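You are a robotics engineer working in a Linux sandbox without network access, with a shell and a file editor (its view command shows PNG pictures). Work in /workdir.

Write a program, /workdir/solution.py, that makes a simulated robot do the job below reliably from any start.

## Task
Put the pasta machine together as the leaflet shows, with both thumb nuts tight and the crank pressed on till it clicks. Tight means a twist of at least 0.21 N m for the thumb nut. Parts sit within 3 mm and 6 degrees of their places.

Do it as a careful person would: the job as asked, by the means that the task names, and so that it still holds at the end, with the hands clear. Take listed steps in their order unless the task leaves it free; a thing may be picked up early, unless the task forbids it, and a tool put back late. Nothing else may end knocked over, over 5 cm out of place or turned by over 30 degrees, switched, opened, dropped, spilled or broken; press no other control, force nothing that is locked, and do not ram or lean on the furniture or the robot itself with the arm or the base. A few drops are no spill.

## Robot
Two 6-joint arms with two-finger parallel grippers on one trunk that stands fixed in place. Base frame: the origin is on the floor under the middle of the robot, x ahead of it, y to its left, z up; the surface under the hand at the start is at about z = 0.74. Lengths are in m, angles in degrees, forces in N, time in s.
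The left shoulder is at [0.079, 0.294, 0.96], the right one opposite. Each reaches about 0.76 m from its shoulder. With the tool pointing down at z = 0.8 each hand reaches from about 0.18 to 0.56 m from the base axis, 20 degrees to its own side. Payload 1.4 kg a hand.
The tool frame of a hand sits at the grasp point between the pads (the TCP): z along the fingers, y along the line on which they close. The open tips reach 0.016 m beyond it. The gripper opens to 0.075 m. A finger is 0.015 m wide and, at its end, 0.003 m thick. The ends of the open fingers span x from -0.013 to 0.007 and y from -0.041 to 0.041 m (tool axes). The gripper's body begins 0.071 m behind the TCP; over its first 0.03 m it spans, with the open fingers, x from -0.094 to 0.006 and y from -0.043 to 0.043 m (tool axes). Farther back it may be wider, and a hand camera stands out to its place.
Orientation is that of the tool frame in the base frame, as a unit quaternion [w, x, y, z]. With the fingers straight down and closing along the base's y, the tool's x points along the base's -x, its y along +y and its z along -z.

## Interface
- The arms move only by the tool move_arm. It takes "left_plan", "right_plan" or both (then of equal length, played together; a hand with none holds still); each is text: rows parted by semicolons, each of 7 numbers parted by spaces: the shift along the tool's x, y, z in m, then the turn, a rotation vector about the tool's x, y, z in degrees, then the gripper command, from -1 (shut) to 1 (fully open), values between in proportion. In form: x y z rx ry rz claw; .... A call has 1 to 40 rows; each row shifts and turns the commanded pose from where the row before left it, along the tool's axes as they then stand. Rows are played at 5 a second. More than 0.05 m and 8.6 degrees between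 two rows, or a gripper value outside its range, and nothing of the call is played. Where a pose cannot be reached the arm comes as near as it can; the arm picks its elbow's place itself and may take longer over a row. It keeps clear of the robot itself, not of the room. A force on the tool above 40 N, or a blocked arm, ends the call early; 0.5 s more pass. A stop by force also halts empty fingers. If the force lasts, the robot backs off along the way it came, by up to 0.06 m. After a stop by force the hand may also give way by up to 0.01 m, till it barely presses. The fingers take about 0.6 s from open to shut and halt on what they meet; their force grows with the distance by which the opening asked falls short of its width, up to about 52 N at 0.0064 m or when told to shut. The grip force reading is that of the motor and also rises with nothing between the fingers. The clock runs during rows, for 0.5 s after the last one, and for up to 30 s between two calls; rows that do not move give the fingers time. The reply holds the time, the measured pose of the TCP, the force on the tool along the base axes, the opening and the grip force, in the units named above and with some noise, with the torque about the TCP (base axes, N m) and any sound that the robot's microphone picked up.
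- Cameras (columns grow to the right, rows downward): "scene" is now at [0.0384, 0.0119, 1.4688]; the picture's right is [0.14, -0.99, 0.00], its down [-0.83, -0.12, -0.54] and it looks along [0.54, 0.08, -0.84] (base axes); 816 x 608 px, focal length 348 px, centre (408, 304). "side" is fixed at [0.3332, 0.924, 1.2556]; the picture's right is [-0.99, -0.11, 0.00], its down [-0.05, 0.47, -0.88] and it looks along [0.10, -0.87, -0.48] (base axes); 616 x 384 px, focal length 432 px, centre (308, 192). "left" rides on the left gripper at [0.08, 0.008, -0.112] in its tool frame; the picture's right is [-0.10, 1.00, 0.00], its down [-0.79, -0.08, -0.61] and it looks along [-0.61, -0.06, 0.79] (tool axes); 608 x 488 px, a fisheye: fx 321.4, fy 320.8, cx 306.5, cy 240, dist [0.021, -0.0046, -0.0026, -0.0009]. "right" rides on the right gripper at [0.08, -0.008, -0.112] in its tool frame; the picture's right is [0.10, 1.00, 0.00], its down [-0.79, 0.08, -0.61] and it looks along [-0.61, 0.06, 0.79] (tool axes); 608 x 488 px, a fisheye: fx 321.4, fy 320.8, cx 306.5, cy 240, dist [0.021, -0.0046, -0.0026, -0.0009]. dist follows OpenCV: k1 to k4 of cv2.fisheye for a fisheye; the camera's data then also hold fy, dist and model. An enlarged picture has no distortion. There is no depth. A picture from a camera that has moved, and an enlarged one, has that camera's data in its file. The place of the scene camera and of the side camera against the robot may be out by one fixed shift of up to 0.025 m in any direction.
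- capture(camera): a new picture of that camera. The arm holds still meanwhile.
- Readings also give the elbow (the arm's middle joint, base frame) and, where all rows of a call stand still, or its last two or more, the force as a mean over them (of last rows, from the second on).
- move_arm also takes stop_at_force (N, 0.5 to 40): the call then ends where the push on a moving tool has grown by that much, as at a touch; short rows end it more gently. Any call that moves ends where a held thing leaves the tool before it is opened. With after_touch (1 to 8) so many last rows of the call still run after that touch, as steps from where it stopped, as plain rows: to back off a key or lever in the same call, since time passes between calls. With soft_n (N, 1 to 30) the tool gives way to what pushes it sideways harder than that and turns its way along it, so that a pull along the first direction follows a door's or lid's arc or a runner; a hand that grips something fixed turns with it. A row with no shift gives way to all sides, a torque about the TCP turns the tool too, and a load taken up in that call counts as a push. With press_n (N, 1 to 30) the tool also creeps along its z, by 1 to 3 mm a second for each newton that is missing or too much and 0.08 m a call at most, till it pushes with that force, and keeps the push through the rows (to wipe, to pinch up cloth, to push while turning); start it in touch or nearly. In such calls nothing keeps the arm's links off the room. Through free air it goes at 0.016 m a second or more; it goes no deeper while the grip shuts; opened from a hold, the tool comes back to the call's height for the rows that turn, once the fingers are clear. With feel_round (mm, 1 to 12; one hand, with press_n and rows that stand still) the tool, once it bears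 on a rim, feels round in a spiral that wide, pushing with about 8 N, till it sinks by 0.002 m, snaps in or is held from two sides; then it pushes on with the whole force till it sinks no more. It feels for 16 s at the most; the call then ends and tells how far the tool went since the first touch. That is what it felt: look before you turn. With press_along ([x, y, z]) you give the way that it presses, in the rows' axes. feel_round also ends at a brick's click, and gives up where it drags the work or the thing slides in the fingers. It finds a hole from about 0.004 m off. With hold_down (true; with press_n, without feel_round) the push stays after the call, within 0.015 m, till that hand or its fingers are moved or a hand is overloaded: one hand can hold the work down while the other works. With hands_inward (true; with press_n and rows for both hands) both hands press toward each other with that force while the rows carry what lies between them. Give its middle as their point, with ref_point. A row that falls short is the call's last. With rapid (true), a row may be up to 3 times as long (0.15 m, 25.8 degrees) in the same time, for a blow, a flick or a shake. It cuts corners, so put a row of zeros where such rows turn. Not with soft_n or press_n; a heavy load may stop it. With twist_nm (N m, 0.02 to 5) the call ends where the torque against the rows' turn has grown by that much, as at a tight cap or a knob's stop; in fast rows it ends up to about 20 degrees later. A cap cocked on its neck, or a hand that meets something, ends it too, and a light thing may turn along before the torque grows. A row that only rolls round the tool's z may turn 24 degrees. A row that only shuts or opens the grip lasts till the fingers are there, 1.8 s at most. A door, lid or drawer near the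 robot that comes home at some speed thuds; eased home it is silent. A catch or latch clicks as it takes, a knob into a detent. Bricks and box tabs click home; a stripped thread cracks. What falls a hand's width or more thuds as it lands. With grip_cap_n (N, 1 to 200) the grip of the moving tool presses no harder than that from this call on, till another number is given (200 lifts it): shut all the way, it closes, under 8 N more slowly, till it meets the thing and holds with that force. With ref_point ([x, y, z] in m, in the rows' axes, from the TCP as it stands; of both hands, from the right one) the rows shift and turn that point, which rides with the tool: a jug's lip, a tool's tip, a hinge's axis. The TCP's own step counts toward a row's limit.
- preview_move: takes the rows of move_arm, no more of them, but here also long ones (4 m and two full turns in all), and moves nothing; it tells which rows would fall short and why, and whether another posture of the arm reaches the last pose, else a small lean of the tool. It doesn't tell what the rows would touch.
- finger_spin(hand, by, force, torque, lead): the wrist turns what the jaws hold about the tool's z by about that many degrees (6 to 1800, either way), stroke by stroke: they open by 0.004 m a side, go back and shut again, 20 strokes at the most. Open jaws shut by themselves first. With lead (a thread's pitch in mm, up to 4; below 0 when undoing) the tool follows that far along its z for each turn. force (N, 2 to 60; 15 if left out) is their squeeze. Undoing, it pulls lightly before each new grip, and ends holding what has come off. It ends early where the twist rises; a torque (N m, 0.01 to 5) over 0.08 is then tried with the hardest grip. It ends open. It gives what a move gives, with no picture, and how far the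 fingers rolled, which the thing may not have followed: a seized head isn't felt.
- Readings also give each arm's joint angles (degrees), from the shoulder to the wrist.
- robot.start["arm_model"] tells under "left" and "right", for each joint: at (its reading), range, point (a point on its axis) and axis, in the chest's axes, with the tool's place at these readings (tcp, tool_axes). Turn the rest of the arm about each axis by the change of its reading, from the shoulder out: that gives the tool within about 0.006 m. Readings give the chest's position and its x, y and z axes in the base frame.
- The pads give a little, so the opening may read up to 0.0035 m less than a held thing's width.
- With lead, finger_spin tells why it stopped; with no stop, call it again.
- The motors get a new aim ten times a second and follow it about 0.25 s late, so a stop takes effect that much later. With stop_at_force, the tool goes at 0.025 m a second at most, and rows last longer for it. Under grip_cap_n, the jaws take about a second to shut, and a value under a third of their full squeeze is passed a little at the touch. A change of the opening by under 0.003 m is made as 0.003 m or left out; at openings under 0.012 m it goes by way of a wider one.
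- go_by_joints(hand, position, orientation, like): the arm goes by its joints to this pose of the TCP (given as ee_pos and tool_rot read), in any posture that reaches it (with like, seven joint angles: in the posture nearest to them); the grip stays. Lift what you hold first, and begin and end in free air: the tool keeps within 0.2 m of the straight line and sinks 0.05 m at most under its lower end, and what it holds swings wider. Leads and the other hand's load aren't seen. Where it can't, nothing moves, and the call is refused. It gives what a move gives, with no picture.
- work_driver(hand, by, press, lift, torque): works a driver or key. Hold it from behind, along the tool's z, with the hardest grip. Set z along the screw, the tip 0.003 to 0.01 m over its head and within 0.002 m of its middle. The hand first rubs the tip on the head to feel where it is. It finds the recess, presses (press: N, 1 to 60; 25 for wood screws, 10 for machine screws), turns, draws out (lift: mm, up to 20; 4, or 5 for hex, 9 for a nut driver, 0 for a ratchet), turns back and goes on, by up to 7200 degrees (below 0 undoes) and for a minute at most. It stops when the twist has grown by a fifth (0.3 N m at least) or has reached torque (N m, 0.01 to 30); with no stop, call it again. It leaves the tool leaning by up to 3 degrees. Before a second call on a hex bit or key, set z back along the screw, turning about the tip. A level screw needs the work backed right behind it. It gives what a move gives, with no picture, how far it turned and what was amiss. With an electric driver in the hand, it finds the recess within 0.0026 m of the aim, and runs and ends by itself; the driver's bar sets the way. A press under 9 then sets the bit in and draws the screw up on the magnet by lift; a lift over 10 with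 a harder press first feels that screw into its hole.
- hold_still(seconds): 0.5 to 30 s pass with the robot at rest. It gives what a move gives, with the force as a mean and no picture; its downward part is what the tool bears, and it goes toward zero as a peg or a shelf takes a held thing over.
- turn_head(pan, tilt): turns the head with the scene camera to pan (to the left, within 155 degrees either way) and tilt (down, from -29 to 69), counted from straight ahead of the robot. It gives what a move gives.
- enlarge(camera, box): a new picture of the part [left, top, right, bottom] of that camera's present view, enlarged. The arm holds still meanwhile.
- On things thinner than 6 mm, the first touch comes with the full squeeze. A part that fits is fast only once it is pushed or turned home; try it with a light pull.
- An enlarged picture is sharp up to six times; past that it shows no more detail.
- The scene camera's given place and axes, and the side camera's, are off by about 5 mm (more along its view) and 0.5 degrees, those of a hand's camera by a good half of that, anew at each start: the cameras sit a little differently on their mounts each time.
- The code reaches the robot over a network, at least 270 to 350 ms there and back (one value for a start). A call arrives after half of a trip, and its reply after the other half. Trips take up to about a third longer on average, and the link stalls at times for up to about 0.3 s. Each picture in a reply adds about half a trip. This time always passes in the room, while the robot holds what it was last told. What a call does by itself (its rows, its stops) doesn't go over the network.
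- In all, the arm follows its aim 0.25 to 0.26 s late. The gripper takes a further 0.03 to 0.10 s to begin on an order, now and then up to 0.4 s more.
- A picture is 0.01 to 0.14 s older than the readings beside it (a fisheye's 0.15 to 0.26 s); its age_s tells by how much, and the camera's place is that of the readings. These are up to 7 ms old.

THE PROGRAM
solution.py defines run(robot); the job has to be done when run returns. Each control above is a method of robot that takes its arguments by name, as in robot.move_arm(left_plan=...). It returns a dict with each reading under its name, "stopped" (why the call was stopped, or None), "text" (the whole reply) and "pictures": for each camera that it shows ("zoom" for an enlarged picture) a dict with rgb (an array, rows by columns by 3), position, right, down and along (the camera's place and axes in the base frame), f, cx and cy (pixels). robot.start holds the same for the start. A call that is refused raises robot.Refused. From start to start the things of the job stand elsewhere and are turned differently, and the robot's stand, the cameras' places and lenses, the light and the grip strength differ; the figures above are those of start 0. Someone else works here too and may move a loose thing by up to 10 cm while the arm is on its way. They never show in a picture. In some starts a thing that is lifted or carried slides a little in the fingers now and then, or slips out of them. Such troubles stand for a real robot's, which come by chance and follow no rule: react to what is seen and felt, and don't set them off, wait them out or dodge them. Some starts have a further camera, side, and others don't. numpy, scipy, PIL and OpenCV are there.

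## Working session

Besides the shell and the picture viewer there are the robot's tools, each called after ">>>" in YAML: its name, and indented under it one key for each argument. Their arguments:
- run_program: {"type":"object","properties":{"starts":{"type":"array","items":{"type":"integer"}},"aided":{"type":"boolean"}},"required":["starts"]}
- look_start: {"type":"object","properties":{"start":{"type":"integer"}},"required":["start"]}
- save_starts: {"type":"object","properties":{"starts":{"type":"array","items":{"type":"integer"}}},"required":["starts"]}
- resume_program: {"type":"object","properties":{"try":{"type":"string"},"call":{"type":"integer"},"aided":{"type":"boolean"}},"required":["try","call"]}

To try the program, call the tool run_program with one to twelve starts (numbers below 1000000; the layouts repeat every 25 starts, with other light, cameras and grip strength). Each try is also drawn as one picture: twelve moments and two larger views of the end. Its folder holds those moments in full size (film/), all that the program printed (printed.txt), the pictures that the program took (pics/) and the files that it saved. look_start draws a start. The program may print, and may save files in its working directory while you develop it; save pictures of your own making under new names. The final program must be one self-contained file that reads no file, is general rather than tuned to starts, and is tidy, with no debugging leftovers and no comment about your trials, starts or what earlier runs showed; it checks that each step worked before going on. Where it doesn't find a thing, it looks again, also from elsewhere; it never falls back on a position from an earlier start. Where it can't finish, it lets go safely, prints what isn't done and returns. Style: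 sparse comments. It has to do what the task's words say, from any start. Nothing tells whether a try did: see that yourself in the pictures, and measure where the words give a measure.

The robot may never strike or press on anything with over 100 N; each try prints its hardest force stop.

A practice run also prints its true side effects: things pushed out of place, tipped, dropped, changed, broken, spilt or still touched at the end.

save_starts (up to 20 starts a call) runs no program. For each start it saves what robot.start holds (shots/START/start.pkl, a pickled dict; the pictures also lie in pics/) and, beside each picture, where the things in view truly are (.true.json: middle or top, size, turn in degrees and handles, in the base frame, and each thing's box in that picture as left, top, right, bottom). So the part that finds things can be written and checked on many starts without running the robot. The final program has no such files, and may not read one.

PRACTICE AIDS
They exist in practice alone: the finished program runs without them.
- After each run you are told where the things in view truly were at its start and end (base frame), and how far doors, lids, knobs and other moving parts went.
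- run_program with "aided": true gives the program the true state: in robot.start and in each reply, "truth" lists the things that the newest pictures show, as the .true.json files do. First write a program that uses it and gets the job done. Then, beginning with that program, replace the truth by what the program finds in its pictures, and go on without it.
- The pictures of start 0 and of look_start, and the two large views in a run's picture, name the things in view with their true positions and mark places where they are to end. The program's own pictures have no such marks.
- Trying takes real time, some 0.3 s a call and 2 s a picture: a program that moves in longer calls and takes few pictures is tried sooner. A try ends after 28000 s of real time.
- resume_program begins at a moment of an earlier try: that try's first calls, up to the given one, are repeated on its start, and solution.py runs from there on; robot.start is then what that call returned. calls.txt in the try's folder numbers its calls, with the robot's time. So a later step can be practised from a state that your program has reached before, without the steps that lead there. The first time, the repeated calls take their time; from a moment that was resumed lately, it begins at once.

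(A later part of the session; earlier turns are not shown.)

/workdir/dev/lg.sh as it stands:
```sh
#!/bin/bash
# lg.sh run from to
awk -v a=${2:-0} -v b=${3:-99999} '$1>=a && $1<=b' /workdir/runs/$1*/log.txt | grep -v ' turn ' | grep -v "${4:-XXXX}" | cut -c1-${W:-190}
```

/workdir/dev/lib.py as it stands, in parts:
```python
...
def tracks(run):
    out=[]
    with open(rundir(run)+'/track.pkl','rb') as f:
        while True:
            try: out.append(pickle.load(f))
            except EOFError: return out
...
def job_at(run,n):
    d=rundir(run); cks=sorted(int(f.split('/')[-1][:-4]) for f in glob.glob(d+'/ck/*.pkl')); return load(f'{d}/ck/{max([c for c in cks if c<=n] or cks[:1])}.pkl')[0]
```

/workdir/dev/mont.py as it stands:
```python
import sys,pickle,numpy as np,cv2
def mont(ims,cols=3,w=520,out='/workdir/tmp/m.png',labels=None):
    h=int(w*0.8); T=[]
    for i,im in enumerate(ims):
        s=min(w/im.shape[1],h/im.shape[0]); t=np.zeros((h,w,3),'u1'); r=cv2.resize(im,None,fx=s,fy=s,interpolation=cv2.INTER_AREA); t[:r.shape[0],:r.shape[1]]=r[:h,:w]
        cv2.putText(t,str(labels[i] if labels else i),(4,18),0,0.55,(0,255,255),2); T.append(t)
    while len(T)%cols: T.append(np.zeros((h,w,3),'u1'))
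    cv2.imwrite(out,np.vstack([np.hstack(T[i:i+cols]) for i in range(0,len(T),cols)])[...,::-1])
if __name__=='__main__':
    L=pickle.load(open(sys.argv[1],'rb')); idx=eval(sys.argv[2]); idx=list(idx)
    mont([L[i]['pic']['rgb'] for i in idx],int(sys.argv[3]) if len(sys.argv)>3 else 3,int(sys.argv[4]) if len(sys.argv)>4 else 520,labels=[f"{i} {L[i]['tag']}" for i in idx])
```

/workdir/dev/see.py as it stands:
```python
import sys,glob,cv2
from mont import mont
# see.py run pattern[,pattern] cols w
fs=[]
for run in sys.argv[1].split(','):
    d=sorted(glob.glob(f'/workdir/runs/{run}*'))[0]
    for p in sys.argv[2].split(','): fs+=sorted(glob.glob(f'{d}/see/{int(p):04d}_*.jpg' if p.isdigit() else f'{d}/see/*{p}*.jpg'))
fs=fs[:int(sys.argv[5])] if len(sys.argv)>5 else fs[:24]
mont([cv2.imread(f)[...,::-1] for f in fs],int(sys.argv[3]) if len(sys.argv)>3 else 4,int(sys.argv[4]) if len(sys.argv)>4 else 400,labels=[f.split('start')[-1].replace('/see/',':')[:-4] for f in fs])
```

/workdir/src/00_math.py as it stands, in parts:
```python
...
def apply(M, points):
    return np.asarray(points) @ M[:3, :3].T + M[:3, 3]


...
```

View /workdir/tmp/m.png

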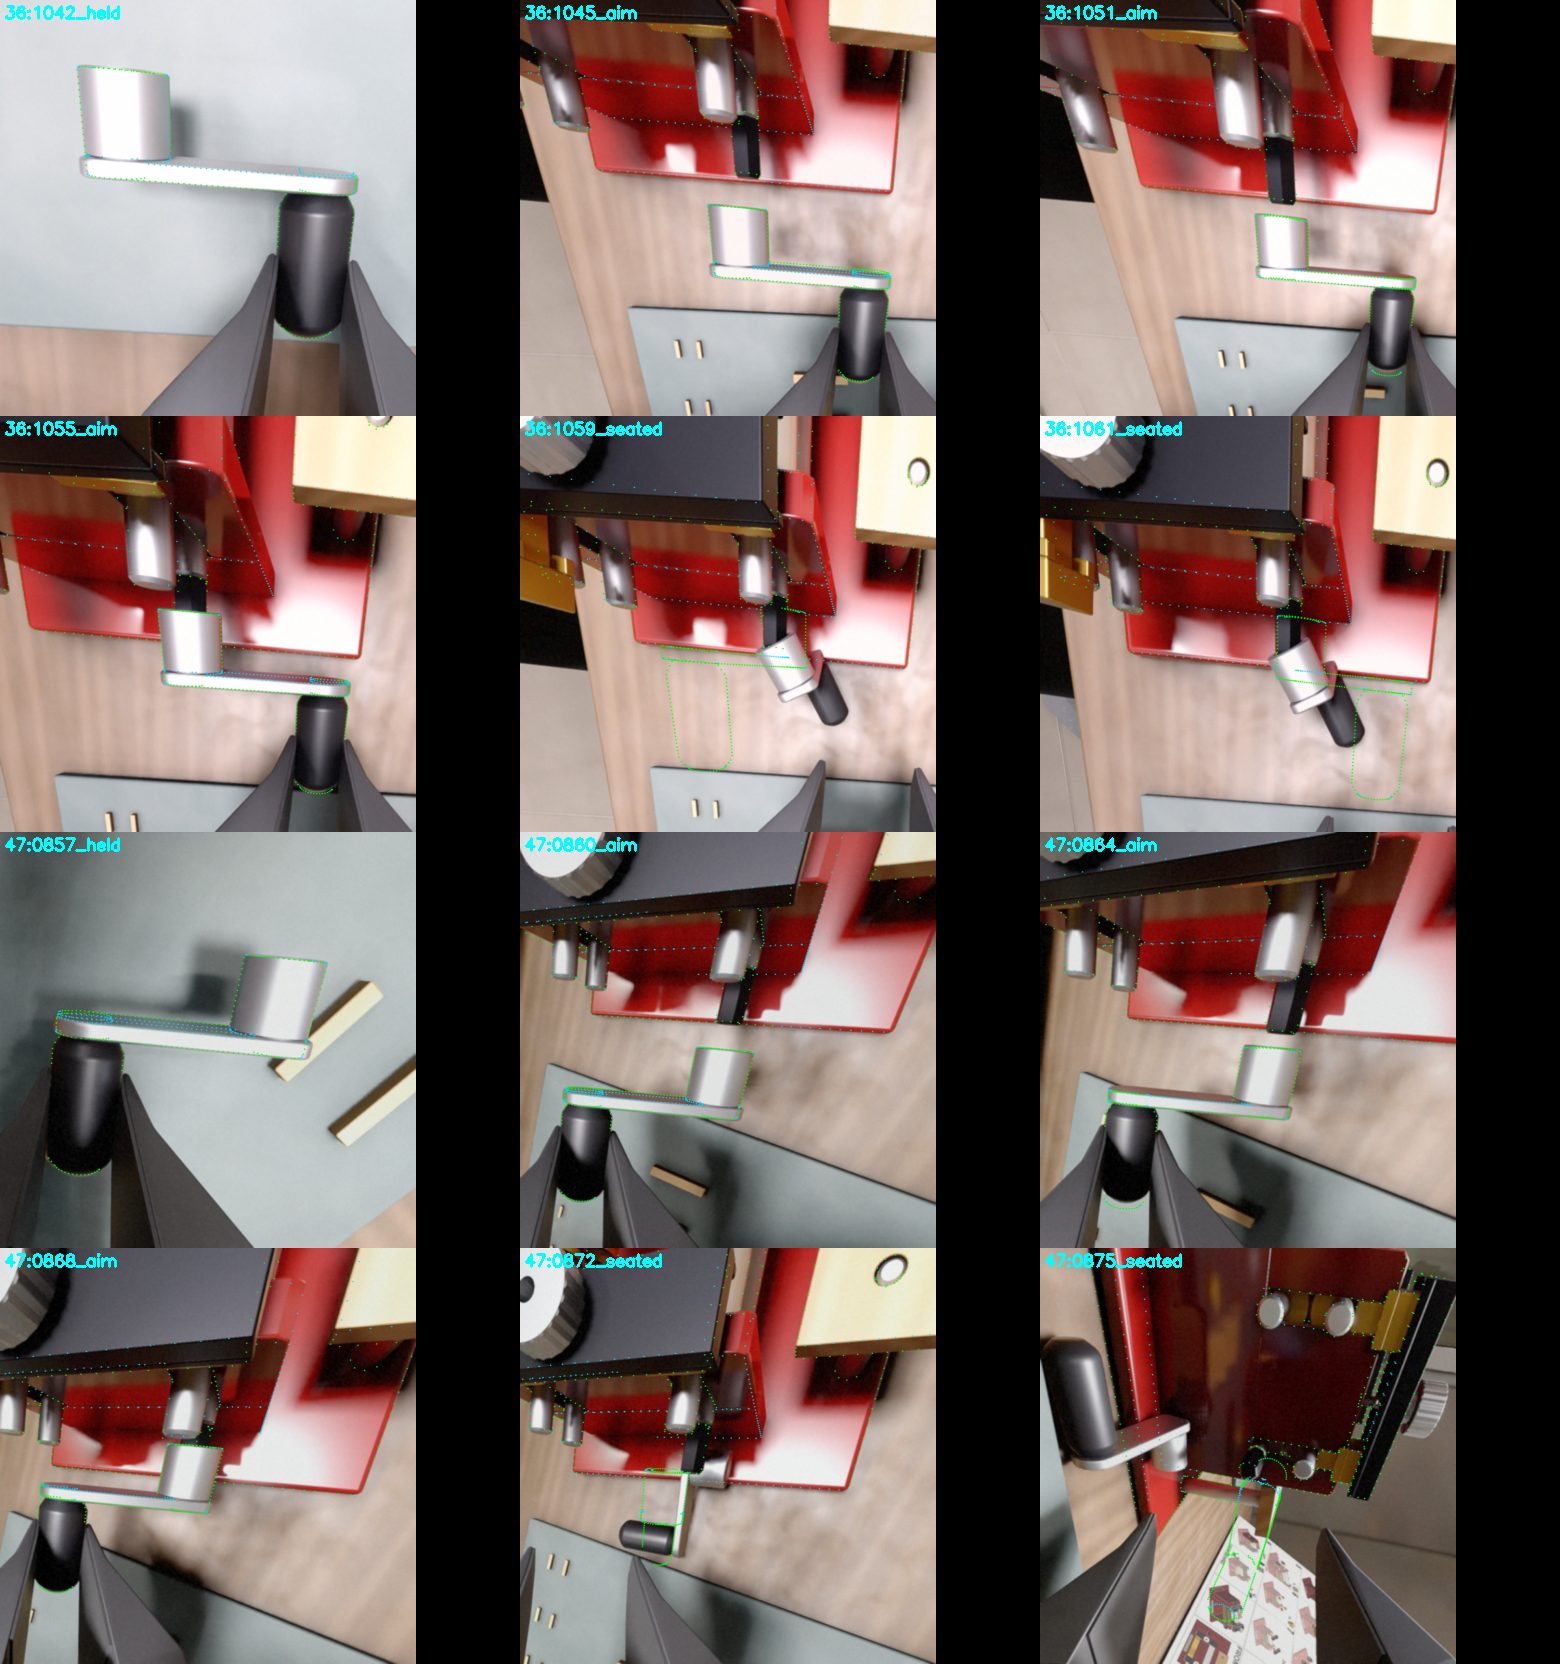

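```bash
cd /workdir; for s in 35 37 39 40 42 45; do echo == $s; awk '/plan crank/{f=1} f' runs/039_start$s/log.txt | grep -E "plan|home\?|seated|SETBACK|brace|press" | awk '$2=="press"{last=$0; if(!n)first=$0; n++; next} {if(n){print substr(first,1,60); print substr(last,1,130)}; n=0; print substr($0,1,110)}' | grep -v "brace .* 0.50"; done
```

```text
== 35
409 plan crank side keeper [0.56 -0.36 0.76] 0.64 (1 46) False
434 home? 0.12 [-0.34 -0.57 0.00]
438 SEE seated crank side keeper 0.67 [-0.57 -0.33 -0.25] [-0.13 -0.21 0.39] 0.96
438 plan gear side keeper [0.56 -0.30 0.76] 3.87 (1 2) False
461 home? -0.15 [0.13 -0.20 0.00]
465 SEE seated gear side keeper 0.74 [0.02 -0.19 0.46] [-0.19 0.16 0.53] 0.97
465 plan crank side nut [0.31 0.09 0.75] 0.27 (1 0) False
492 SEE seated crank side nut 0.69 [0.10 0.70 6.81] [-1.12 0.81 0.00] 1.00
494 SEE seated crank side nut 0.60 [0.59 -0.01 6.73] [-0.26 -0.65 0.00] 1.00
607 SEE seated crank side nut 0.69 [1.08 0.77 1.46] [-0.49 -0.84 0.00] 1.00
607 plan gear side nut [0.49 -0.51 0.76] 1.49 (1 46) False
632 SEE seated gear side nut 0.64 [0.24 -1.12 7.81] [-1.18 -0.14 0.00] 1.00
635 SEE seated gear side nut 0.61 [0.49 -0.08 7.16] [-0.78 -0.59 -0.00] 1.00
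754 SEE seated gear side nut 0.74 [0.04 0.24 0.39] [0.35 -0.52 -0.00] 1.00
754 plan feed table [0.44 -0.27 0.76] 1.13 (1 32) False
783 home? 0.72 [0.82 -0.53 0.00]
787 SEE seated feed table 0.72 [0.91 -0.77 0.45] [-0.31 0.41 0.24] 1.00
787 plan guard [0.61 -0.48 0.82] inf (0 0) False
787 SETBACK no way to fit the guard
795 plan guard [0.61 -0.48 0.82] 12.00 (1 53) True
812 plan guard [0.54 -0.34 0.82] 0.79 (1 22) False
823 SETBACK no free way for the right arm
839 plan guard [0.54 -0.34 0.82] 4.78 (1 22) False
850 SETBACK no free way for the right arm
866 plan guard [0.54 -0.34 0.82] 8.78 (1 22) False
877 SETBACK no free way for the right arm
893 plan guard [0.54 -0.34 0.82] 12.78 (1 22) False
903 SETBACK no free way for the right arm
917 plan guard [0.55 -0.33 0.82] 13.91 (1 18) True
938 plan guard [0.42 0.23 0.82] 1.12 (0 28) False
961 home? -1.16 [-0.26 0.66 0.00]
965 SEE seated guard 0.56 [-1.04 -1.19 -1.66] [-0.29 0.85 -0.40] 0.77
965 plan crank [0.43 -0.46 0.76] 1.30 (1 3) False
987 home? -0.31 [0.00 0.88 0.72]
991 SEE seated crank 0.47 [9.91 0.69 1.71] [1.73 8.61 2.54] 0.83
995 SEE seated crank 0.34 [9.15 0.45 -2.12] [0.46 5.71 -0.37] 0.91
1006 brace left 1 None [-1.80 -1.83 -6.89] [-0.10 -2.10 17.10]
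1007 press 6 None [-11.00 -1.80 5.17] 0 [3.28 0.92 0.38] [0.
1012 press 21 None [-13.89 -2.74 6.69] 1 [10.69 0.69 -2.05] [3.28 0.12 -0.53 2.79 3.92 -0.78]
1018 SEE seated crank 0.41 [-1.11 -0.05 -3.27] [1.60 -1.16 -1.51] 0.92
== 37
530 plan crank side keeper [0.60 -0.18 0.76] 17.33 (1 43) False
533 SETBACK the right arm was stopped: something is in its way
547 plan crank side keeper [0.60 -0.18 0.76] 15.69 (1 49) True
565 plan crank side keeper [0.45 -0.05 0.75] 0.48 (0 46) False
588 home? 0.60 [0.54 -0.76 0.00]
592 SEE seated crank side keeper 0.76 [0.22 -0.32 0.52] [0.12 -0.19 -0.38] 0.96
592 plan crank side nut [0.35 0.34 0.76] 0.23 (0 0) False
616 SEE seated crank side nut 0.71 [0.07 -0.45 7.42] [-0.59 0.12 0.00] 1.00
618 SEE seated crank side nut 0.63 [-0.07 0.42 7.63] [0.46 -0.18 -0.00] 1.00
731 SEE seated crank side nut 0.71 [-0.19 0.15 1.20] [0.78 0.39 -0.00] 1.00
731 plan gear side nut [0.30 -0.20 0.76] 2.55 (0 3) False
758 SEE seated gear side nut 0.73 [0.26 -0.62 7.52] [-0.30 -0.48 -0.00] 1.00
760 SEE seated gear side nut 0.62 [0.73 0.36 7.47] [0.94 0.01 -0.00] 1.00
875 SEE seated gear side nut 0.75 [0.10 0.12 1.68] [0.26 0.12 -0.00] 1.00
875 plan feed table [0.33 -0.12 0.76] 1.19 (0 32) False
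896 home? -0.61 [1.24 0.75 0.00]
900 SEE seated feed table 0.81 [0.54 0.06 0.64] [0.26 0.54 0.15] 1.00
900 plan guard [0.56 -0.29 0.82] 2.90 (1 28) False
927 home? -0.18 [-0.33 -0.82 0.00]
931 SEE seated guard 0.67 [-0.99 -0.03 -0.52] [0.07 0.84 -0.11] 0.75
931 plan crank [0.42 -0.30 0.76] 14.14 (1 3) True
949 plan crank [0.40 -0.21 0.76] 4.29 (0 8) False
979 home? 5.11 [0.00 -1.62 0.67]
983 SEE seated crank 0.49 [11.76 -0.59 -0.10] [1.52 6.13 -0.39] 0.97
986 SEE seated crank 0.45 [4.14 2.41 -5.35] [-0.77 2.14 -0.86] 1.00
996 brace right 1 None [-1.57 0.91 -6.12] [-0.50 0.70 20.70]
997 press 6 None [-7.52 -1.63 -0.87] 0 [4.53 1.05 0.21] [-1.
1003 press 24 None [-10.53 1.53 1.21] 1 [17.78 0.27 -0.52] [-3.31 0.87 0.86 2.87 -4.10 1.62]
1009 SEE seated crank 0.49 [-1.69 1.09 -1.46] [1.13 -2.54 0.05] 1.00
== 39
710 plan crank side keeper [0.50 -0.30 0.76] 0.01955 (1 48) False
733 home? 0.56 [0.26 1.11 0.00]
737 SEE seated crank side keeper 0.73 [-0.18 0.85 -0.23] [0.53 -0.29 -0.44] 0.96
737 plan gear side keeper [0.54 -0.40 0.76] 0.23 (1 46) False
760 home? 0.33 [0.65 -0.56 0.00]
764 SEE seated gear side keeper 0.77 [0.50 -0.94 0.66] [-0.21 -0.12 -0.41] 0.96
764 plan crank side nut [0.26 -0.48 0.76] 0.23 (1 0) False
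785 SEE seated crank side nut 0.68 [0.03 -0.52 6.34] [-0.69 0.79 -0.00] 1.00
787 SEE seated crank side nut 0.62 [0.65 -0.63 6.98] [-0.04 -0.72 0.00] 1.00
897 SEE seated crank side nut 0.71 [0.51 0.07 1.17] [0.15 -0.85 0.00] 1.00
897 plan gear side nut [0.30 0.09 0.75] 1.45 (1 46) False
934 SEE seated gear side nut 0.61 [0.43 -0.35 7.81] [-1.05 -0.31 -0.00] 1.00
937 SEE seated gear side nut 0.64 [0.15 0.30 7.20] [-0.65 -0.52 0.00] 1.00
1060 SEE seated gear side nut 0.74 [0.04 0.75 1.06] [-0.03 -0.28 0.00] 1.00
1060 plan guard [0.54 -0.48 0.82] 3.84 (1 22) False
1082 home? -0.09186 [-0.06 -0.33 0.00]
1086 SEE seated guard 0.60 [2.40 0.05 -0.04] [0.28 -1.03 1.20] 0.19
1088 SEE seated guard 0.71 [-1.66 -0.97 0.49] [-0.23 0.71 0.02] 0.28
1088 plan feed table [0.28 -0.36 0.76] 4.80 (1 33) False
1114 home? -0.16 [-0.02 -1.39 0.00]
1118 SEE seated feed table 0.78 [0.18 -0.81 1.25] [0.12 0.61 -0.47] 1.00
1118 plan crank [0.34 -0.47 0.76] 1.92 (1 4) False
1140 home? 0.83 [0.00 -0.02 -0.22]
1144 SEE seated crank 0.54 [12.25 0.91 1.51] [5.55 13.62 3.55] 0.96
1148 SEE seated crank 0.35 [11.00 0.52 0.64] [2.87 8.14 1.94] 0.92
1156 brace left 1 None [0.78 -0.82 -5.26] [1.70 -1.50 21.30]
1157 press 6 None [2.88 -1.03 -2.99] 0 [4.53 -0.62 -0.50] [1
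1162 press 21 None [-8.58 -5.83 3.11] 1 [2.22 1.33 -1.51] [1.38 0.01 0.72 -0.28 2.33 0.89]
1168 SEE seated crank 0.44 [0.25 -0.33 0.75] [-0.75 0.93 -1.60] 0.90
== 40
508 plan crank side keeper [0.56 -0.40 0.76] 4.66 (1 2) False
512 SETBACK the keeper lies otherwise than planned for
523 plan crank side keeper [0.56 -0.40 0.75] 2.22 (1 47) False
546 home? -0.18 [-0.56 0.19 0.00]
550 SEE seated crank side keeper 0.68 [-0.47 -0.03 -0.84] [0.26 -0.30 0.33] 0.96
550 plan crank side nut [0.28 -0.58 0.76] 0.23 (1 0) False
573 SEE seated crank side nut 0.71 [0.04 -0.36 6.47] [-0.56 0.86 -0.00] 1.00
575 SEE seated crank side nut 0.59 [1.08 -0.36 8.05] [-0.62 0.05 -0.00] 1.00
687 SEE seated crank side nut 0.74 [1.17 0.60 1.67] [-0.14 -0.92 0.00] 1.00
687 plan gear side nut [0.40 -0.05 0.75] 42.98 (1 13) True
689 SETBACK the nut lies otherwise than planned for
700 plan gear side nut [0.40 -0.04 0.76] 12.37 (0 40) False
712 SETBACK the left arm was stopped: stopped in row 4 (left hand): the held thing left the tool; the commande
712 SETBACK the nut has slipped out of the hand
723 plan gear side nut [0.40 -0.06 0.75] 42.29 (1 14) True
741 plan gear side nut [0.34 -0.54 0.76] 9.31 (1 7) False
764 SEE seated gear side nut 0.64 [0.13 -0.27 8.47] [-0.27 1.19 -0.00] 1.00
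766 SEE seated gear side nut 0.65 [2.00 -0.21 8.66] [-1.01 -0.78 0.00] 1.00
881 SEE seated gear side nut 0.70 [1.85 0.67 2.96] [-0.63 -0.62 0.00] 1.00
881 plan feed table [0.46 -0.48 0.76] 1.19 (1 32) False
903 home? 0.74 [0.52 -0.51 0.00]
907 SEE seated feed table 0.78 [0.88 -0.36 0.96] [-0.24 0.40 -0.73] 1.00
907 plan guard [0.51 -0.63 0.82] 12.14 (1 51) True
927 plan guard [0.56 -0.32 0.81] 0.69 (1 22) False
961 SEE seated guard 0.66 [-2.64 -0.85 1.90] [-0.49 1.64 0.51] 0.22
961 plan crank [0.38 -0.62 0.76] 1.56 (1 2) False
985 home? -0.34 [0.00 0.42 0.58]
989 SEE seated crank 0.45 [9.95 1.21 2.88] [-4.21 5.74 4.24] 0.52
993 SEE seated crank 0.45 [10.69 0.47 2.15] [-3.13 6.40 4.24] 1.00
1002 brace left 1 None [-5.84 5.80 -8.73] [0.80 -1.80 19.50]
1003 press 6 None [0.72 11.15 -3.11] 0 [5.46 1.48 -0.70] [0.
1003 press 6 None [0.72 11.15 -3.11] 0 [5.46 1.48 -0.70] [0.84 -0.01 0.84 2.75 0.78 -0.88]
1009 SEE seated crank 0.46 [4.47 -1.49 -6.98] [-2.94 1.11 8.66] 1.00
1009 SETBACK the crank has not clicked
1024 SEE seated crank 0.43 [12.69 -2.66 0.81] [-2.41 9.20 6.66] 0.94
1034 brace left 1 None [-3.45 2.75 -8.36] [-0.30 0.30 20.30]
1035 press 6 None [1.79 10.36 -2.92] 0 [5.24 0.74 -0.70] [0.
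1035 press 6 None [1.79 10.36 -2.92] 0 [5.24 0.74 -0.70] [0.90 -0.05 1.04 1.99 1.91 0.57]
1041 SEE seated crank 0.41 [11.30 0.55 0.28] [-2.31 8.01 5.88] 1.00
1041 SETBACK the crank has not clicked
1056 SEE seated crank 0.44 [8.26 -2.40 -1.28] [-3.60 2.82 6.97] 1.00
1067 brace left 1 None [-0.25 3.19 -7.82] [-0.90 -0.10 20.80]
1068 press 6 None [1.66 7.93 -4.34] 0 [4.68 0.54 -0.39] [1.0
1068 press 6 None [1.66 7.93 -4.34] 0 [4.68 0.54 -0.39] [1.04 -0.03 1.11 1.54 1.45 0.06]
1074 SEE seated crank 0.41 [5.61 0.60 -3.96] [-2.33 2.88 6.35] 1.00
1074 SETBACK the crank has not clicked
1090 SEE seated crank 0.40 [8.21 -6.35 -0.81] [-0.37 5.71 6.76] 0.94
1100 brace left 1 None [-3.39 0.82 -7.04] [-2.00 1.60 18.90]
1101 press 6 None [-0.40 3.75 -0.90] 0 [4.84 2.16 0.09] [0.7
1104 press 15 None [-10.11 4.84 9.57] 0 [3.15 1.27 0.10] [0.67 0.72 0.78 1.55 -0.97 -0.42]
1110 SEE seated crank 0.50 [1.29 -0.67 -3.72] [0.84 0.48 0.64] 0.94
== 42
478 plan crank side keeper [0.56 -0.30 0.76] 8.99 (1 45) False
488 SETBACK the keeper was not gripped
496 plan crank side keeper [0.58 -0.31 0.76] 15.63 (1 45) False
508 SETBACK the keeper was not gripped
516 plan crank side keeper [0.59 -0.32 0.76] 15.54 (1 59) False
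520 SETBACK the keeper lies otherwise than planned for
528 plan crank side keeper [0.59 -0.32 0.76] 18.63 (1 45) False
537 SETBACK the keeper was not gripped
545 plan crank side keeper [0.59 -0.33 0.76] 21.25 (1 5) True
565 plan crank side keeper [0.48 -0.32 0.76] 4.06 (1 43) False
590 home? 0.71 [0.34 0.09 0.00]
594 SEE seated crank side keeper 0.74 [-0.27 1.98 1.71] [-0.01 -0.03 0.27] 0.97
594 plan crank side nut [0.31 0.24 0.76] 0.23 (0 0) False
618 SEE seated crank side nut 0.67 [0.26 0.06 7.09] [-0.89 0.20 -0.00] 1.00
621 SEE seated crank side nut 0.64 [0.30 0.06 6.65] [0.62 -0.55 0.00] 1.00
734 SEE seated crank side nut 0.66 [-0.04 -0.35 1.87] [1.11 0.60 0.00] 1.00
734 plan gear side nut [0.31 -0.33 0.76] 1.23 (1 0) False
757 SEE seated gear side nut 0.64 [-0.75 -1.31 7.01] [0.11 0.56 -0.00] 1.00
761 SEE seated gear side nut 0.62 [-1.05 -0.21 7.82] [0.50 0.59 0.00] 1.00
880 SEE seated gear side nut 0.69 [-0.47 -0.97 0.71] [0.09 0.45 -0.00] 1.00
880 plan feed table [0.41 -0.19 0.76] 1.14 (1 32) False
922 SEE seated feed table 0.80 [-0.23 -0.57 3.35] [0.28 -0.82 -0.73] 1.00
938 SEE seated feed table 0.79 [0.84 -0.85 2.97] [0.37 -0.92 0.63] 1.00
938 plan guard [0.58 -0.41 0.82] 9.90 (1 4) False
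956 SETBACK the right arm was stopped: something is in its way
972 plan guard [0.57 -0.44 0.82] 6.06 (1 28) False
997 home? -0.51 [0.91 -1.10 0.00]
1001 SEE seated guard 0.64 [-0.61 -0.08 -1.63] [0.29 0.82 0.52] 0.72
1001 plan crank [0.42 -0.40 0.76] 2.75 (1 2) False
1023 home? 2.12 [0.00 2.16 1.32]
1027 SEE seated crank 0.42 [9.47 0.94 1.20] [-5.17 7.66 2.05] 0.91
1031 SEE seated crank 0.47 [8.69 -0.32 -1.36] [-4.64 -0.73 0.90] 1.00
1041 brace right 1 None [-0.68 1.25 -5.65] [2.00 0.90 20.30]
1042 press 6 None [-7.83 0.82 -1.29] 0 [4.71 0.11 -0.50] [-0
1047 press 21 None [-10.54 4.71 1.12] 1 [12.62 0.21 0.09] [-2.35 0.26 0.27 2.82 -3.19 0.88]
1053 SEE seated crank 0.59 [-1.87 -3.13 -3.34] [-0.24 0.13 -1.26] 1.00
== 45
609 plan crank side keeper [0.44 -0.11 0.76] 0.09106 (1 48) False
633 home? 0.55 [0.14 -0.13 0.00]
637 SEE seated crank side keeper 0.62 [0.49 -0.13 0.39] [-0.19 -0.61 -0.18] 0.96
637 plan gear side keeper [0.54 -0.24 0.76] 2.62 (1 58) False
660 home? 0.05825 [0.67 0.84 0.00]
664 SEE seated gear side keeper 0.71 [0.63 0.48 0.39] [-0.19 -0.08 -0.46] 0.97
664 plan crank side nut [0.26 -0.36 0.76] 0.37 (1 0) False
685 SEE seated crank side nut 0.65 [-1.06 -0.09 7.31] [-0.40 0.76 0.00] 1.00
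687 SEE seated crank side nut 0.63 [0.36 0.18 7.64] [-0.31 -1.11 -0.00] 1.00
798 SEE seated crank side nut 0.70 [-0.10 0.60 0.99] [0.02 -1.13 -0.00] 1.00
798 plan gear side nut [0.18 -0.32 0.75] 42.82 (1 16) True
800 SETBACK the nut lies otherwise than planned for
810 plan gear side nut [0.18 -0.32 0.75] 46.81 (1 16) True
812 SETBACK the nut is not where it was seen
822 plan gear side nut [0.29 0.23 0.75] 42.44 (0 14) True
838 plan gear side nut [0.45 0.39 0.76] 9.25 (0 7) False
863 SEE seated gear side nut 0.63 [-0.35 -0.47 7.20] [-0.51 -0.54 0.00] 1.00
865 SEE seated gear side nut 0.51 [-0.88 -1.20 7.06] [-0.27 0.52 -0.00] 1.00
978 SEE seated gear side nut 0.59 [-0.36 0.20 0.51] [-0.44 -0.74 0.00] 1.00
978 plan feed table [0.38 -0.22 0.76] 1.36 (1 33) False
996 home? 0.67 [0.63 -0.23 0.00]
1000 SEE seated feed table 0.82 [0.27 -0.36 0.85] [-0.22 0.26 0.87] 1.00
1000 plan guard [0.57 -0.36 0.82] 13.29 (1 53) True
1017 plan guard [0.51 0.00 0.81] 1.32 (0 4) False
1038 home? -0.39 [0.07 0.30 0.00]
1042 SEE seated guard 0.60 [-0.21 0.09 -0.33] [0.05 0.48 0.08] 0.98
1042 plan crank [0.38 -0.31 0.76] 1.88 (1 9) False
1065 home? 2.84 [0.00 -0.92 1.80]
1069 SEE seated crank 0.47 [10.79 -1.11 0.08] [8.76 10.27 3.81] 0.93
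1072 SEE seated crank 0.37 [11.86 0.90 0.26] [5.69 5.94 3.07] 0.94
1081 brace left 1 None [-0.67 -1.01 -3.51] [0.60 -1.00 18.90]
1082 press 6 None [2.61 -1.62 1.52] 0 [2.83 -0.34 -0.69] [1.
1091 press 33 None [-8.99 2.69 6.99] 1 [11.07 -0.18 -1.85] [2.59 -0.32 -0.67 -3.36 -1.96 0.99]
1097 SEE seated crank 0.42 [2.70 0.02 0.29] [3.84 -0.26 0.25] 0.96
```

```bash
cd /workdir/dev; grep -c heard ../runs/039_start40/raw.txt; grep heard ../runs/039_start*/raw.txt | cut -c1-150 | sed 's/.*start//' ; cat > /tmp/a.py <<'E'
from lib import *
np.set_printoptions(precision=1,suppress=True,linewidth=170)
for run,a,b in (('039_start40',992,1006),('039_start40',1092,1106)):
    job=job_at(run,a); F=job.scene.frame
    for t in tracks(run):
        if a<=t['n']<=b and t['name']=='right':
            P=inv(F)@t['pose']; print(t['n'],'tip',apply(P,TIP)*1e3,'z',P[:3,2].round(2),'q',t['q'],'cmd-read',t['cmd']-t['read'],'f',t['w'][:3]@F[:3,:3])
E
PYTHONPATH=$PYTHONPATH:. python3 /tmp/a.py; rm -f ../tmp/m.png; python3 see.py 039_start40 989,993,1009,1024,1090,1110 3 520
```

```text
0
35/raw.txt:1012 move_arm {'right_plan': 2} | time=1937.2 right joints allow a turn about the tool's z of=[130.0, -120.0] heard=snap
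37/raw.txt:1003 move_arm {'left_plan': 2} | time=1837.7 left joints allow a turn about the tool's z of=[220.0, -20.0] heard=snap
39/raw.txt:1162 move_arm {'right_plan': 2} | time=2074.1 right joints allow a turn about the tool's z of=[110.0, -140.0] heard=snap
42/raw.txt:1047 move_arm {'left_plan': 2} | time=1956.8 left joints allow a turn about the tool's z of=[200.0, -40.0] heard=snap stop
45/raw.txt:1091 move_arm {'right_plan': 2} | time=2163.1 right joints allow a turn about the tool's z of=[60.0, -140.0] heard=snap
992 tip [173.1  16.1  73.2] z [-0.9 -0.  -0.5] q [-54.5  45.3  31.1  57.9  44.5  66.8] cmd-read [ 0.  -0.3  0.7 -0.3 -0.6  0.5] f [ 3.4  1.8 -3.2]
994 tip [172.3  14.8  72.8] z [-0.9 -0.  -0.5] q [-54.5  45.3  31.4  57.7  44.5  66.7] cmd-read [ 0.1 -0.3  0.4 -0.1 -0.6  0.6] f [0.5 0.2 0.4]
995 tip [145.6  14.7  74.1] z [-0.9 -0.  -0.5] q [-49.4  41.9  36.8  50.9  47.6  74.5] cmd-read [ 0.1 -0.9  0.8 -0.6 -0.1  0.8] f [ 1.4  1.3 -0.9]
996 tip [135.6  24.2  70. ] z [-0.8  0.  -0.5] q [-46.4  39.2  39.7  42.7  49.2  80.6] cmd-read [ 0.8 -0.1  0.9  2.   0.7 -0.5] f [ 7.4  2.4 -2.5]
1003 tip [134.9  27.6  70.7] z [-0.8  0.1 -0.5] q [-46.1  38.7  40.2  41.1  49.8  81.9] cmd-read [ 0.8 -0.   0.8  2.7  0.8 -0.9] f [ 5.5  1.5 -0.7]
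1004 tip [137.7  31.3  70.9] z [-0.8  0.1 -0.5] q [-46.4  38.5  39.7  41.1  49.7  82.2] cmd-read [-0.1 -0.7  0.8 -0.6 -0.4  0.5] f [-0.8 -0.4  0.7]
1005 tip [175.   32.8  71.9] z [-0.8  0.1 -0.5] q [-53.6  41.5  33.6  50.5  46.3  73.2] cmd-read [ 0.1  0.   0.1  0.3 -0.7  0.3] f [-0.7 -0.9  0.5]
1092 tip [147.7  17.3  74.9] z [-0.9 -0.3 -0.4] q [-46.3  49.   23.2  72.6  40.   89.8] cmd-read [-0.2 -0.3  0.4 -0.5 -0.4  0.6] f [2.4 0.8 0.2]
1093 tip [147.2  19.4  76. ] z [-0.9 -0.3 -0.4] q [-46.   48.5  23.   72.5  40.1  90.2] cmd-read [-0.4 -0.  -0.1  0.3 -0.4  0.3] f [-0.8 -1.3 -1.4]
1094 tip [135.8  20.4  74.2] z [-0.8 -0.3 -0.5] q [-43.8  47.1  25.2  69.2  41.8  93. ] cmd-read [0.5 0.3 0.5 0.5 0.5 0.1] f [ 5.9  1.  -1.8]
1101 tip [135.4  22.4  75.1] z [-0.9 -0.2 -0.5] q [-43.8  47.1  25.2  69.1  42.5  93.2] cmd-read [ 0.7  0.2  0.8  1.5  0.8 -0.2] f [4.8 2.3 0.1]
1102 tip [135.2  22.4  75.3] z [-0.9 -0.2 -0.5] q [-43.7  47.   25.3  69.   42.5  93.2] cmd-read [ 1.2  0.4  1.   2.7  1.3 -0.8] f [ 7.   2.7 -1.8]
1103 tip [133.6  26.5  78.9] z [-0.9 -0.2 -0.4] q [-43.6  47.   24.9  69.5  43.8  92.8] cmd-read [ 1.6  0.9  1.2  2.9  0.9 -0.6] f [ 7.7  1.1 -0.3]
1104 tip [125.   23.7  86.5] z [-0.9 -0.2 -0.4] q [-42.8  47.3  26.   71.1  46.6  92.8] cmd-read [ 0.7  0.7  0.8  1.5 -1.  -0.4] f [3.1 1.3 0.1]
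1105 tip [127.   26.3  87.8] z [-0.9 -0.2 -0.4] q [-43.1  47.1  25.6  71.4  46.7  92.9] cmd-read [-0.5  0.1  0.3 -0.4 -0.5  0.3] f [-2.6 -2.6  1.7]
1106 tip [165.6  28.   88.5] z [-0.9 -0.2 -0.4] q [-50.1  49.8  20.2  77.8  41.4  87.3] cmd-read [-0.1  0.4  0.1  0.2 -0.6  0.3] f [-2.2 -1.4  0.8]
```

View /workdir/tmp/m.png

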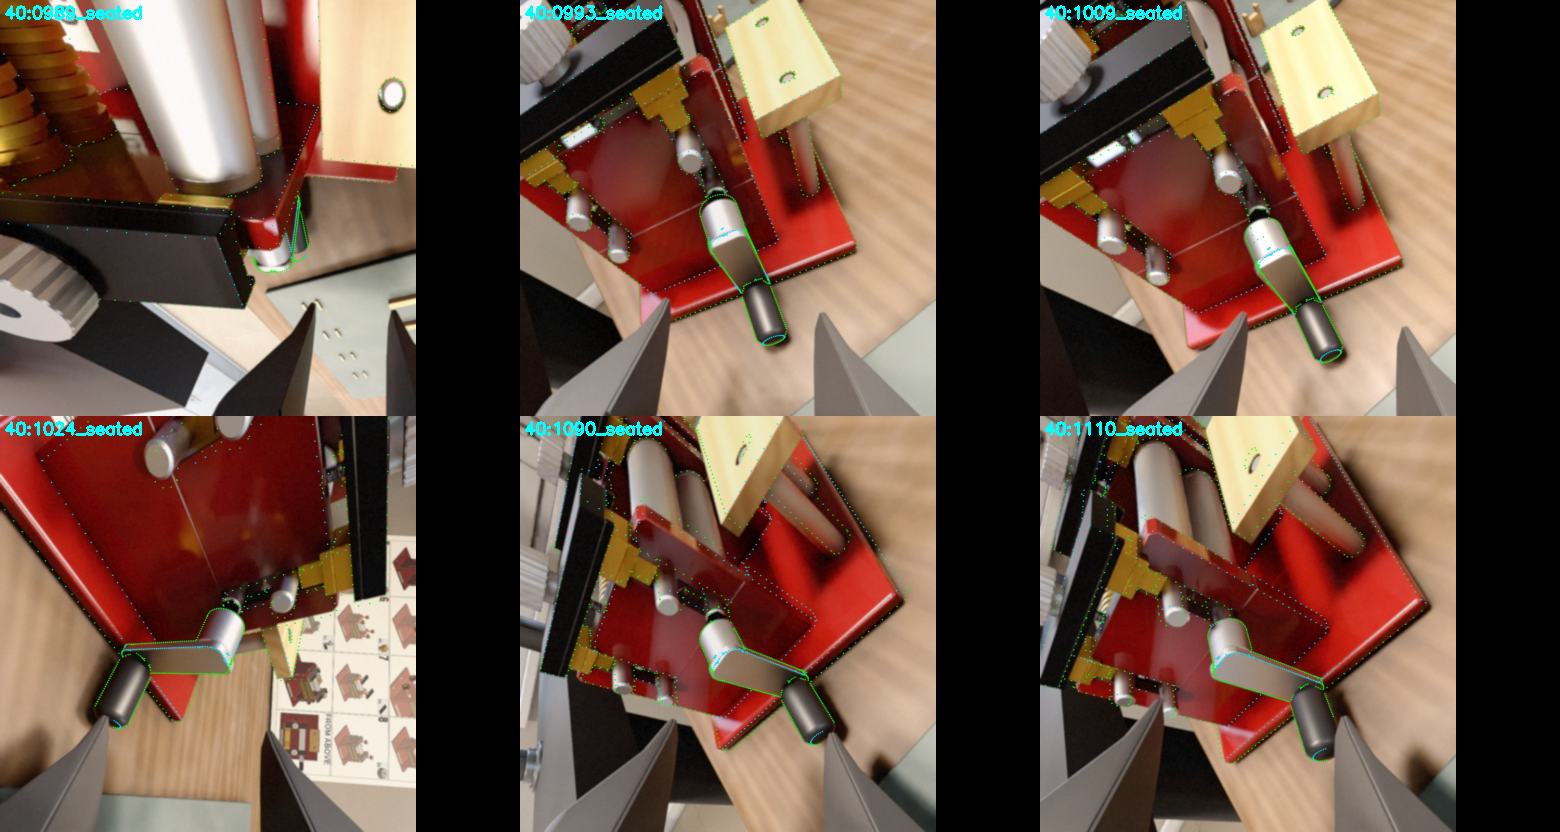

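```bash
cd /workdir; W=170 dev/lg.sh 039_start35 812 840 | head -30; echo; W=170 dev/lg.sh 039_start37 220 232;  W=170 dev/lg.sh 039_start37 425 435; W=170 dev/lg.sh 039_start37 528 534; echo;  W=170 dev/lg.sh 039_start42 938 957; grep -n "stopped=" runs/039_start42/raw.txt | cut -c1-260
```

```text
812 MARK laid t=1527 real=2078 cpu=162
812 plan guard [0.54 -0.34 0.82] 0.79 (1 22) False
812 way right 1 29.50 1 30.00 30.00 5.50 0
814 SEE spot guard 0.62 0.71 [0.58 1.48 -3.23] 0.77
820 at grip [0.39 1.11 1.25] [-0.18 0.03 -0.65 0.49 0.18 -0.40]
821 gripped 13.40 13.40 [0.31 0.92 0.83]
822 lifted 13.40 [-0.18 0.10 -0.63 0.51 0.14 -0.40] [-6.30 0.80 -4.20]
823 SEE held guard 0.67 [-1.54 0.24 1.71] [0.28 0.21 -0.16] 1.00 1
823 MARK taken t=1542 real=2091 cpu=163
823 way right 1 33.28 1 6.28 6.28 -10.94 1
823 SETBACK no free way for the right arm
823 way right 1 33.28 1 34.12 34.12 9.28 0
825 SEE held guard 0.68 [-0.02 -0.02 0.04] [0.01 0.00 0.00] 1.00 0.50
829 laid 0 [0.91 0.56 0.17]
831 way right 1 30.00 1 42.07 42.07 6.00 0
839 SURVEY [446.20 -70.49] -103.18 guar0.59 cran0.29
839 plan guard [0.54 -0.34 0.82] 4.78 (1 22) False
839 way right 1 42.07 1 30.00 30.00 6.00 0

220 SEE seated lower front gear 0.51 [0.09 -0.36 -0.20] [-0.00 0.43 -0.30] 0.15
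222 SEE seated lower front gear 0.54 [-0.03 -0.21 0.33] [-0.00 0.54 -0.42] 0.13
222 MARK lower front gear t=413 real=598 cpu=104
222 plan upper back roller [0.26 0.49 0.76] 0.14 (0 55) False
222 way left 5 27.95 1 30.15 30.15 2.83 1
224 SEE spot smooth roller 0.30 0.39 [4.67 -13.95 2.37] 10.63
227 at grip [-0.58 -0.23 -0.95] [0.04 0.19 -0.04 -0.08 0.42 0.08]
228 gripped 0 30.40 [0.37 -0.03 -0.03]
230 SETBACK the smooth roller was not gripped
230 way left 1 22.47 1 42.07 42.07 3.00 0
428 SEE spot block 0.71 0.71 [-0.47 -0.30 5.33] 1.82
434 SETBACK the left arm was stopped: something is in its way
434 way left 6 26.65 1 42.07 42.07 5.00 1
530 SEE seated gear side keeper 0.76 [0.00 0.75 1.13] [-0.09 -0.02 -0.47] 0.97
530 MARK gear side keeper t=939 real=1222 cpu=194
530 plan crank side keeper [0.60 -0.18 0.76] 17.33 (1 43) False
530 way right 1 29.50 1 30.00 30.00 4.32 2
533 SETBACK the right arm was stopped: something is in its way
533 way right 1 29.65 1 42.07 42.07 5.00 1

938 SEE seated feed table 0.79 [0.84 -0.85 2.97] [0.37 -0.92 0.63] 1.00
938 MARK feed table t=1746 real=2371 cpu=228
938 plan guard [0.58 -0.41 0.82] 9.90 (1 4) False
938 way right 3 25.91 1 30.00 30.00 5.00 1
942 SEE spot guard 0.64 0.64 [-3.49 1.25 -2.38] 0.80
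946 at grip [0.40 0.55 0.41] [0.10 0.21 0.25 -0.25 0.28 0.19]
947 gripped 13.70 13.40 [-3.94 2.95 -3.91]
948 lifted 13.70 [0.10 0.19 0.28 -0.36 0.19 0.19] [-2.30 0.10 -2.00]
949 SEE held guard 0.61 [6.19 2.89 -8.85] [-1.75 18.18 0.48] 1.00 1
949 MARK taken t=1763 real=2386 cpu=230
949 way right 1 28.92 13 6.28 25.70 2.13 0
953 SEE held guard 0.59 [-0.15 -0.07 -0.31] [0.38 0.19 -0.04] 1.00 0.50
953 SEE aim 0.70 [1.68 -1.21 -0.88] [0.47 0.01 -0.09]
956 SETBACK the right arm was stopped: something is in its way
956 way right 6 24.84 1 33.30 33.30 3.00 0
486:486 move_arm {'right_plan': 1} | stopped=stopped in row 1 (right hand): the force on the tool passed its limit at 40 N (the readings are from after the stop); the commanded pose is now the measured one time=880.0 left_mean force=[-0.02, 0.26, 0.23] right_m
```

```bash
cd /workdir/dev; rm -f ../tmp/m.png; python3 - <<'E'
import sys,glob,cv2
from mont import mont
fs=[]
for run,ns in (('039_start37',['0224_spot','0428_spot','0441_survey','0442_survey']),('039_start42',['0480','0481','0482','0498','0499','0942_spot','0949_held','0953_aim','0922','0938']),('039_start40',['0961'])):
    for n in ns: fs+=sorted(glob.glob(f'/workdir/runs/{run}/see/{n}*.jpg'))
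mont([cv2.imread(f)[...,::-1] for f in fs],4,400,labels=[f.split('start')[-1].replace('/see/',':')[:-4] for f in fs])
E
cd ..; W=170 dev/lg.sh 039_start42 478 497 'way '; W=170 dev/lg.sh 039_start42 895 937 'way ' | cut -c1-110
```

```text
478 SEE seated gear side keeper 0.71 [0.30 0.96 0.70] [0.04 0.02 0.41] 0.96
478 MARK gear side keeper t=867 real=1118 cpu=155
478 plan crank side keeper [0.56 -0.30 0.76] 8.99 (1 45) False
482 SEE spot keeper 0.63 0.64 [-2.07 -1.27 -5.33] 2.23
485 at grip [0.76 -0.81 0.11] [-0.06 0.60 -0.57 0.05 -0.08 0.04]
486 gripped 0 27.00 [-5.04 -3.07 -0.79]
488 SETBACK the keeper was not gripped
496 SURVEY [361.78 49.40] 92.23 guar0.59 feed0.87 keep0.79 cran0.36 nut0.61 nut0.57
496 plan crank side keeper [0.58 -0.31 0.76] 15.63 (1 45) False
899 hover 15.62 [-1.11 -1.33 0.00] [0.14 0.50 -0.26 -0.14 0.17 0.36]
900 SEE held feed table 0.79 [-0.04 -0.06 -0.00] [0.27 0.02 0.04] 1.00 0.50
900 SEE aim 0.33 [-0.16 0.64 0.08] [0.09 0.15 -0.64]
900 MARK hover t=1682 real=2236 cpu=225
901 peck 0 3.00 -> 13.28 [-0.00 0.00 0.00] [1.31 -0.13 0.00] [0.09 -0.42 -0.22]
902 peck 1 6.28 -> 13.84 [0.46 0.42 0.00] [-0.28 -1.18 0.00] [0.01 -0.42 -0.05]
903 shove 13.79 [-0.43 -1.10 0.00]
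904 peck 2 6.79 -> 9.40 [-0.08 -0.87 0.00] [-0.63 0.40 0.00] [-0.17 -0.20 0.04]
905 peck 2 -5.00 -> 2.49 [-0.08 -0.87 0.00] [-0.52 0.50 0.00] [-0.22 -0.18 0.05]
906 shove 3.00 [-0.65 1.19 0.00]
907 peck 3 -4.00 -> 2.65 [-0.65 0.85 0.00] [-0.31 1.30 0.00] [0.11 -0.10 0.03]
908 shove 2.96 [-0.59 1.09 0.00]
909 SEE held feed table 0.77 [-0.02 0.01 0.02] [0.20 -0.31 -0.12] 1.00 0.50
909 SEE aim 0.29 [-0.49 0.19 0.14] [-0.02 0.17 0.13]
909 level 2.82 [-0.74 0.59 0.00]
910 peck 4 -4.18 -> 3.06 [1.22 -0.22 -0.00] [-1.12 0.36 0.00] [0.14 0.12 0.19]
911 shove 2.67 [-1.56 0.74 0.00]
912 peck 5 -4.33 -> 2.41 [-1.17 -0.74 0.00] [-1.53 0.56 0.00] [0.20 0.05 0.33]
913 shove 2.36 [-2.17 0.35 0.00]
914 peck 6 -4.64 -> 2.79 [0.39 1.47 0.00] [-0.66 0.61 0.00] [-0.34 -0.04 -0.07]
915 shove 2.41 [-1.43 0.70 0.00]
916 peck 7 -4.59 -> 2.98 [0.76 -1.46 -0.00] [-1.29 0.17 0.00] [0.43 0.67 -0.06]
917 shove 2.59 [-1.27 0.93 0.00]
918 SEE held feed table 0.77 [-0.01 0.01 0.10] [0.01 -0.25 -0.05] 1.00 0.50
918 SEE aim 0.28 [-0.12 0.18 -0.21] [-0.01 0.05 -0.04]
918 level 2.73 [-1.42 0.82 0.00]
922 SEE seated feed table 0.80 [-0.23 -0.57 3.35] [0.28 -0.82 -0.73] 1.00
922 AGAIN feed table
924 at grip [0.34 -1.00 0.01] [0.19 0.56 -0.34 -0.24 0.27 0.08]
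925 gripped 46.70 48.70 [0.33 -0.71 0.24]
926 peck 0 -4.97 -> 2.74 [-0.00 0.00 0.00] [0.48 -0.61 0.00] [-0.13 -0.32 -0.08]
927 shove 2.51 [-0.02 -0.35 0.00]
928 peck 1 -4.49 -> 2.71 [0.46 0.42 0.00] [0.69 -0.65 0.00] [-0.08 -0.21 0.15]
929 shove 2.45 [-0.06 -0.19 0.00]
930 peck 2 -4.55 -> 2.55 [-0.08 -0.87 0.00] [-0.56 -0.74 0.00] [-0.08 -0.09 -0.05]
931 shove 2.71 [-0.71 -0.54 0.00]
932 peck 3 -4.29 -> 2.58 [-0.65 0.85 0.00] [0.35 -0.31 0.00] [-0.35 -0.15 -0.31]
933 shove 2.85 [0.03 -0.39 0.00]
934 SEE held feed table 0.79 [-0.02 -0.02 0.22] [0.07 -0.46 -0.45] 1.00 0.50
934 SEE aim 0.30 [-0.01 0.05 0.56] [0.29 0.01 -0.21]
934 level 2.15 [0.05 -0.44 0.00]
```

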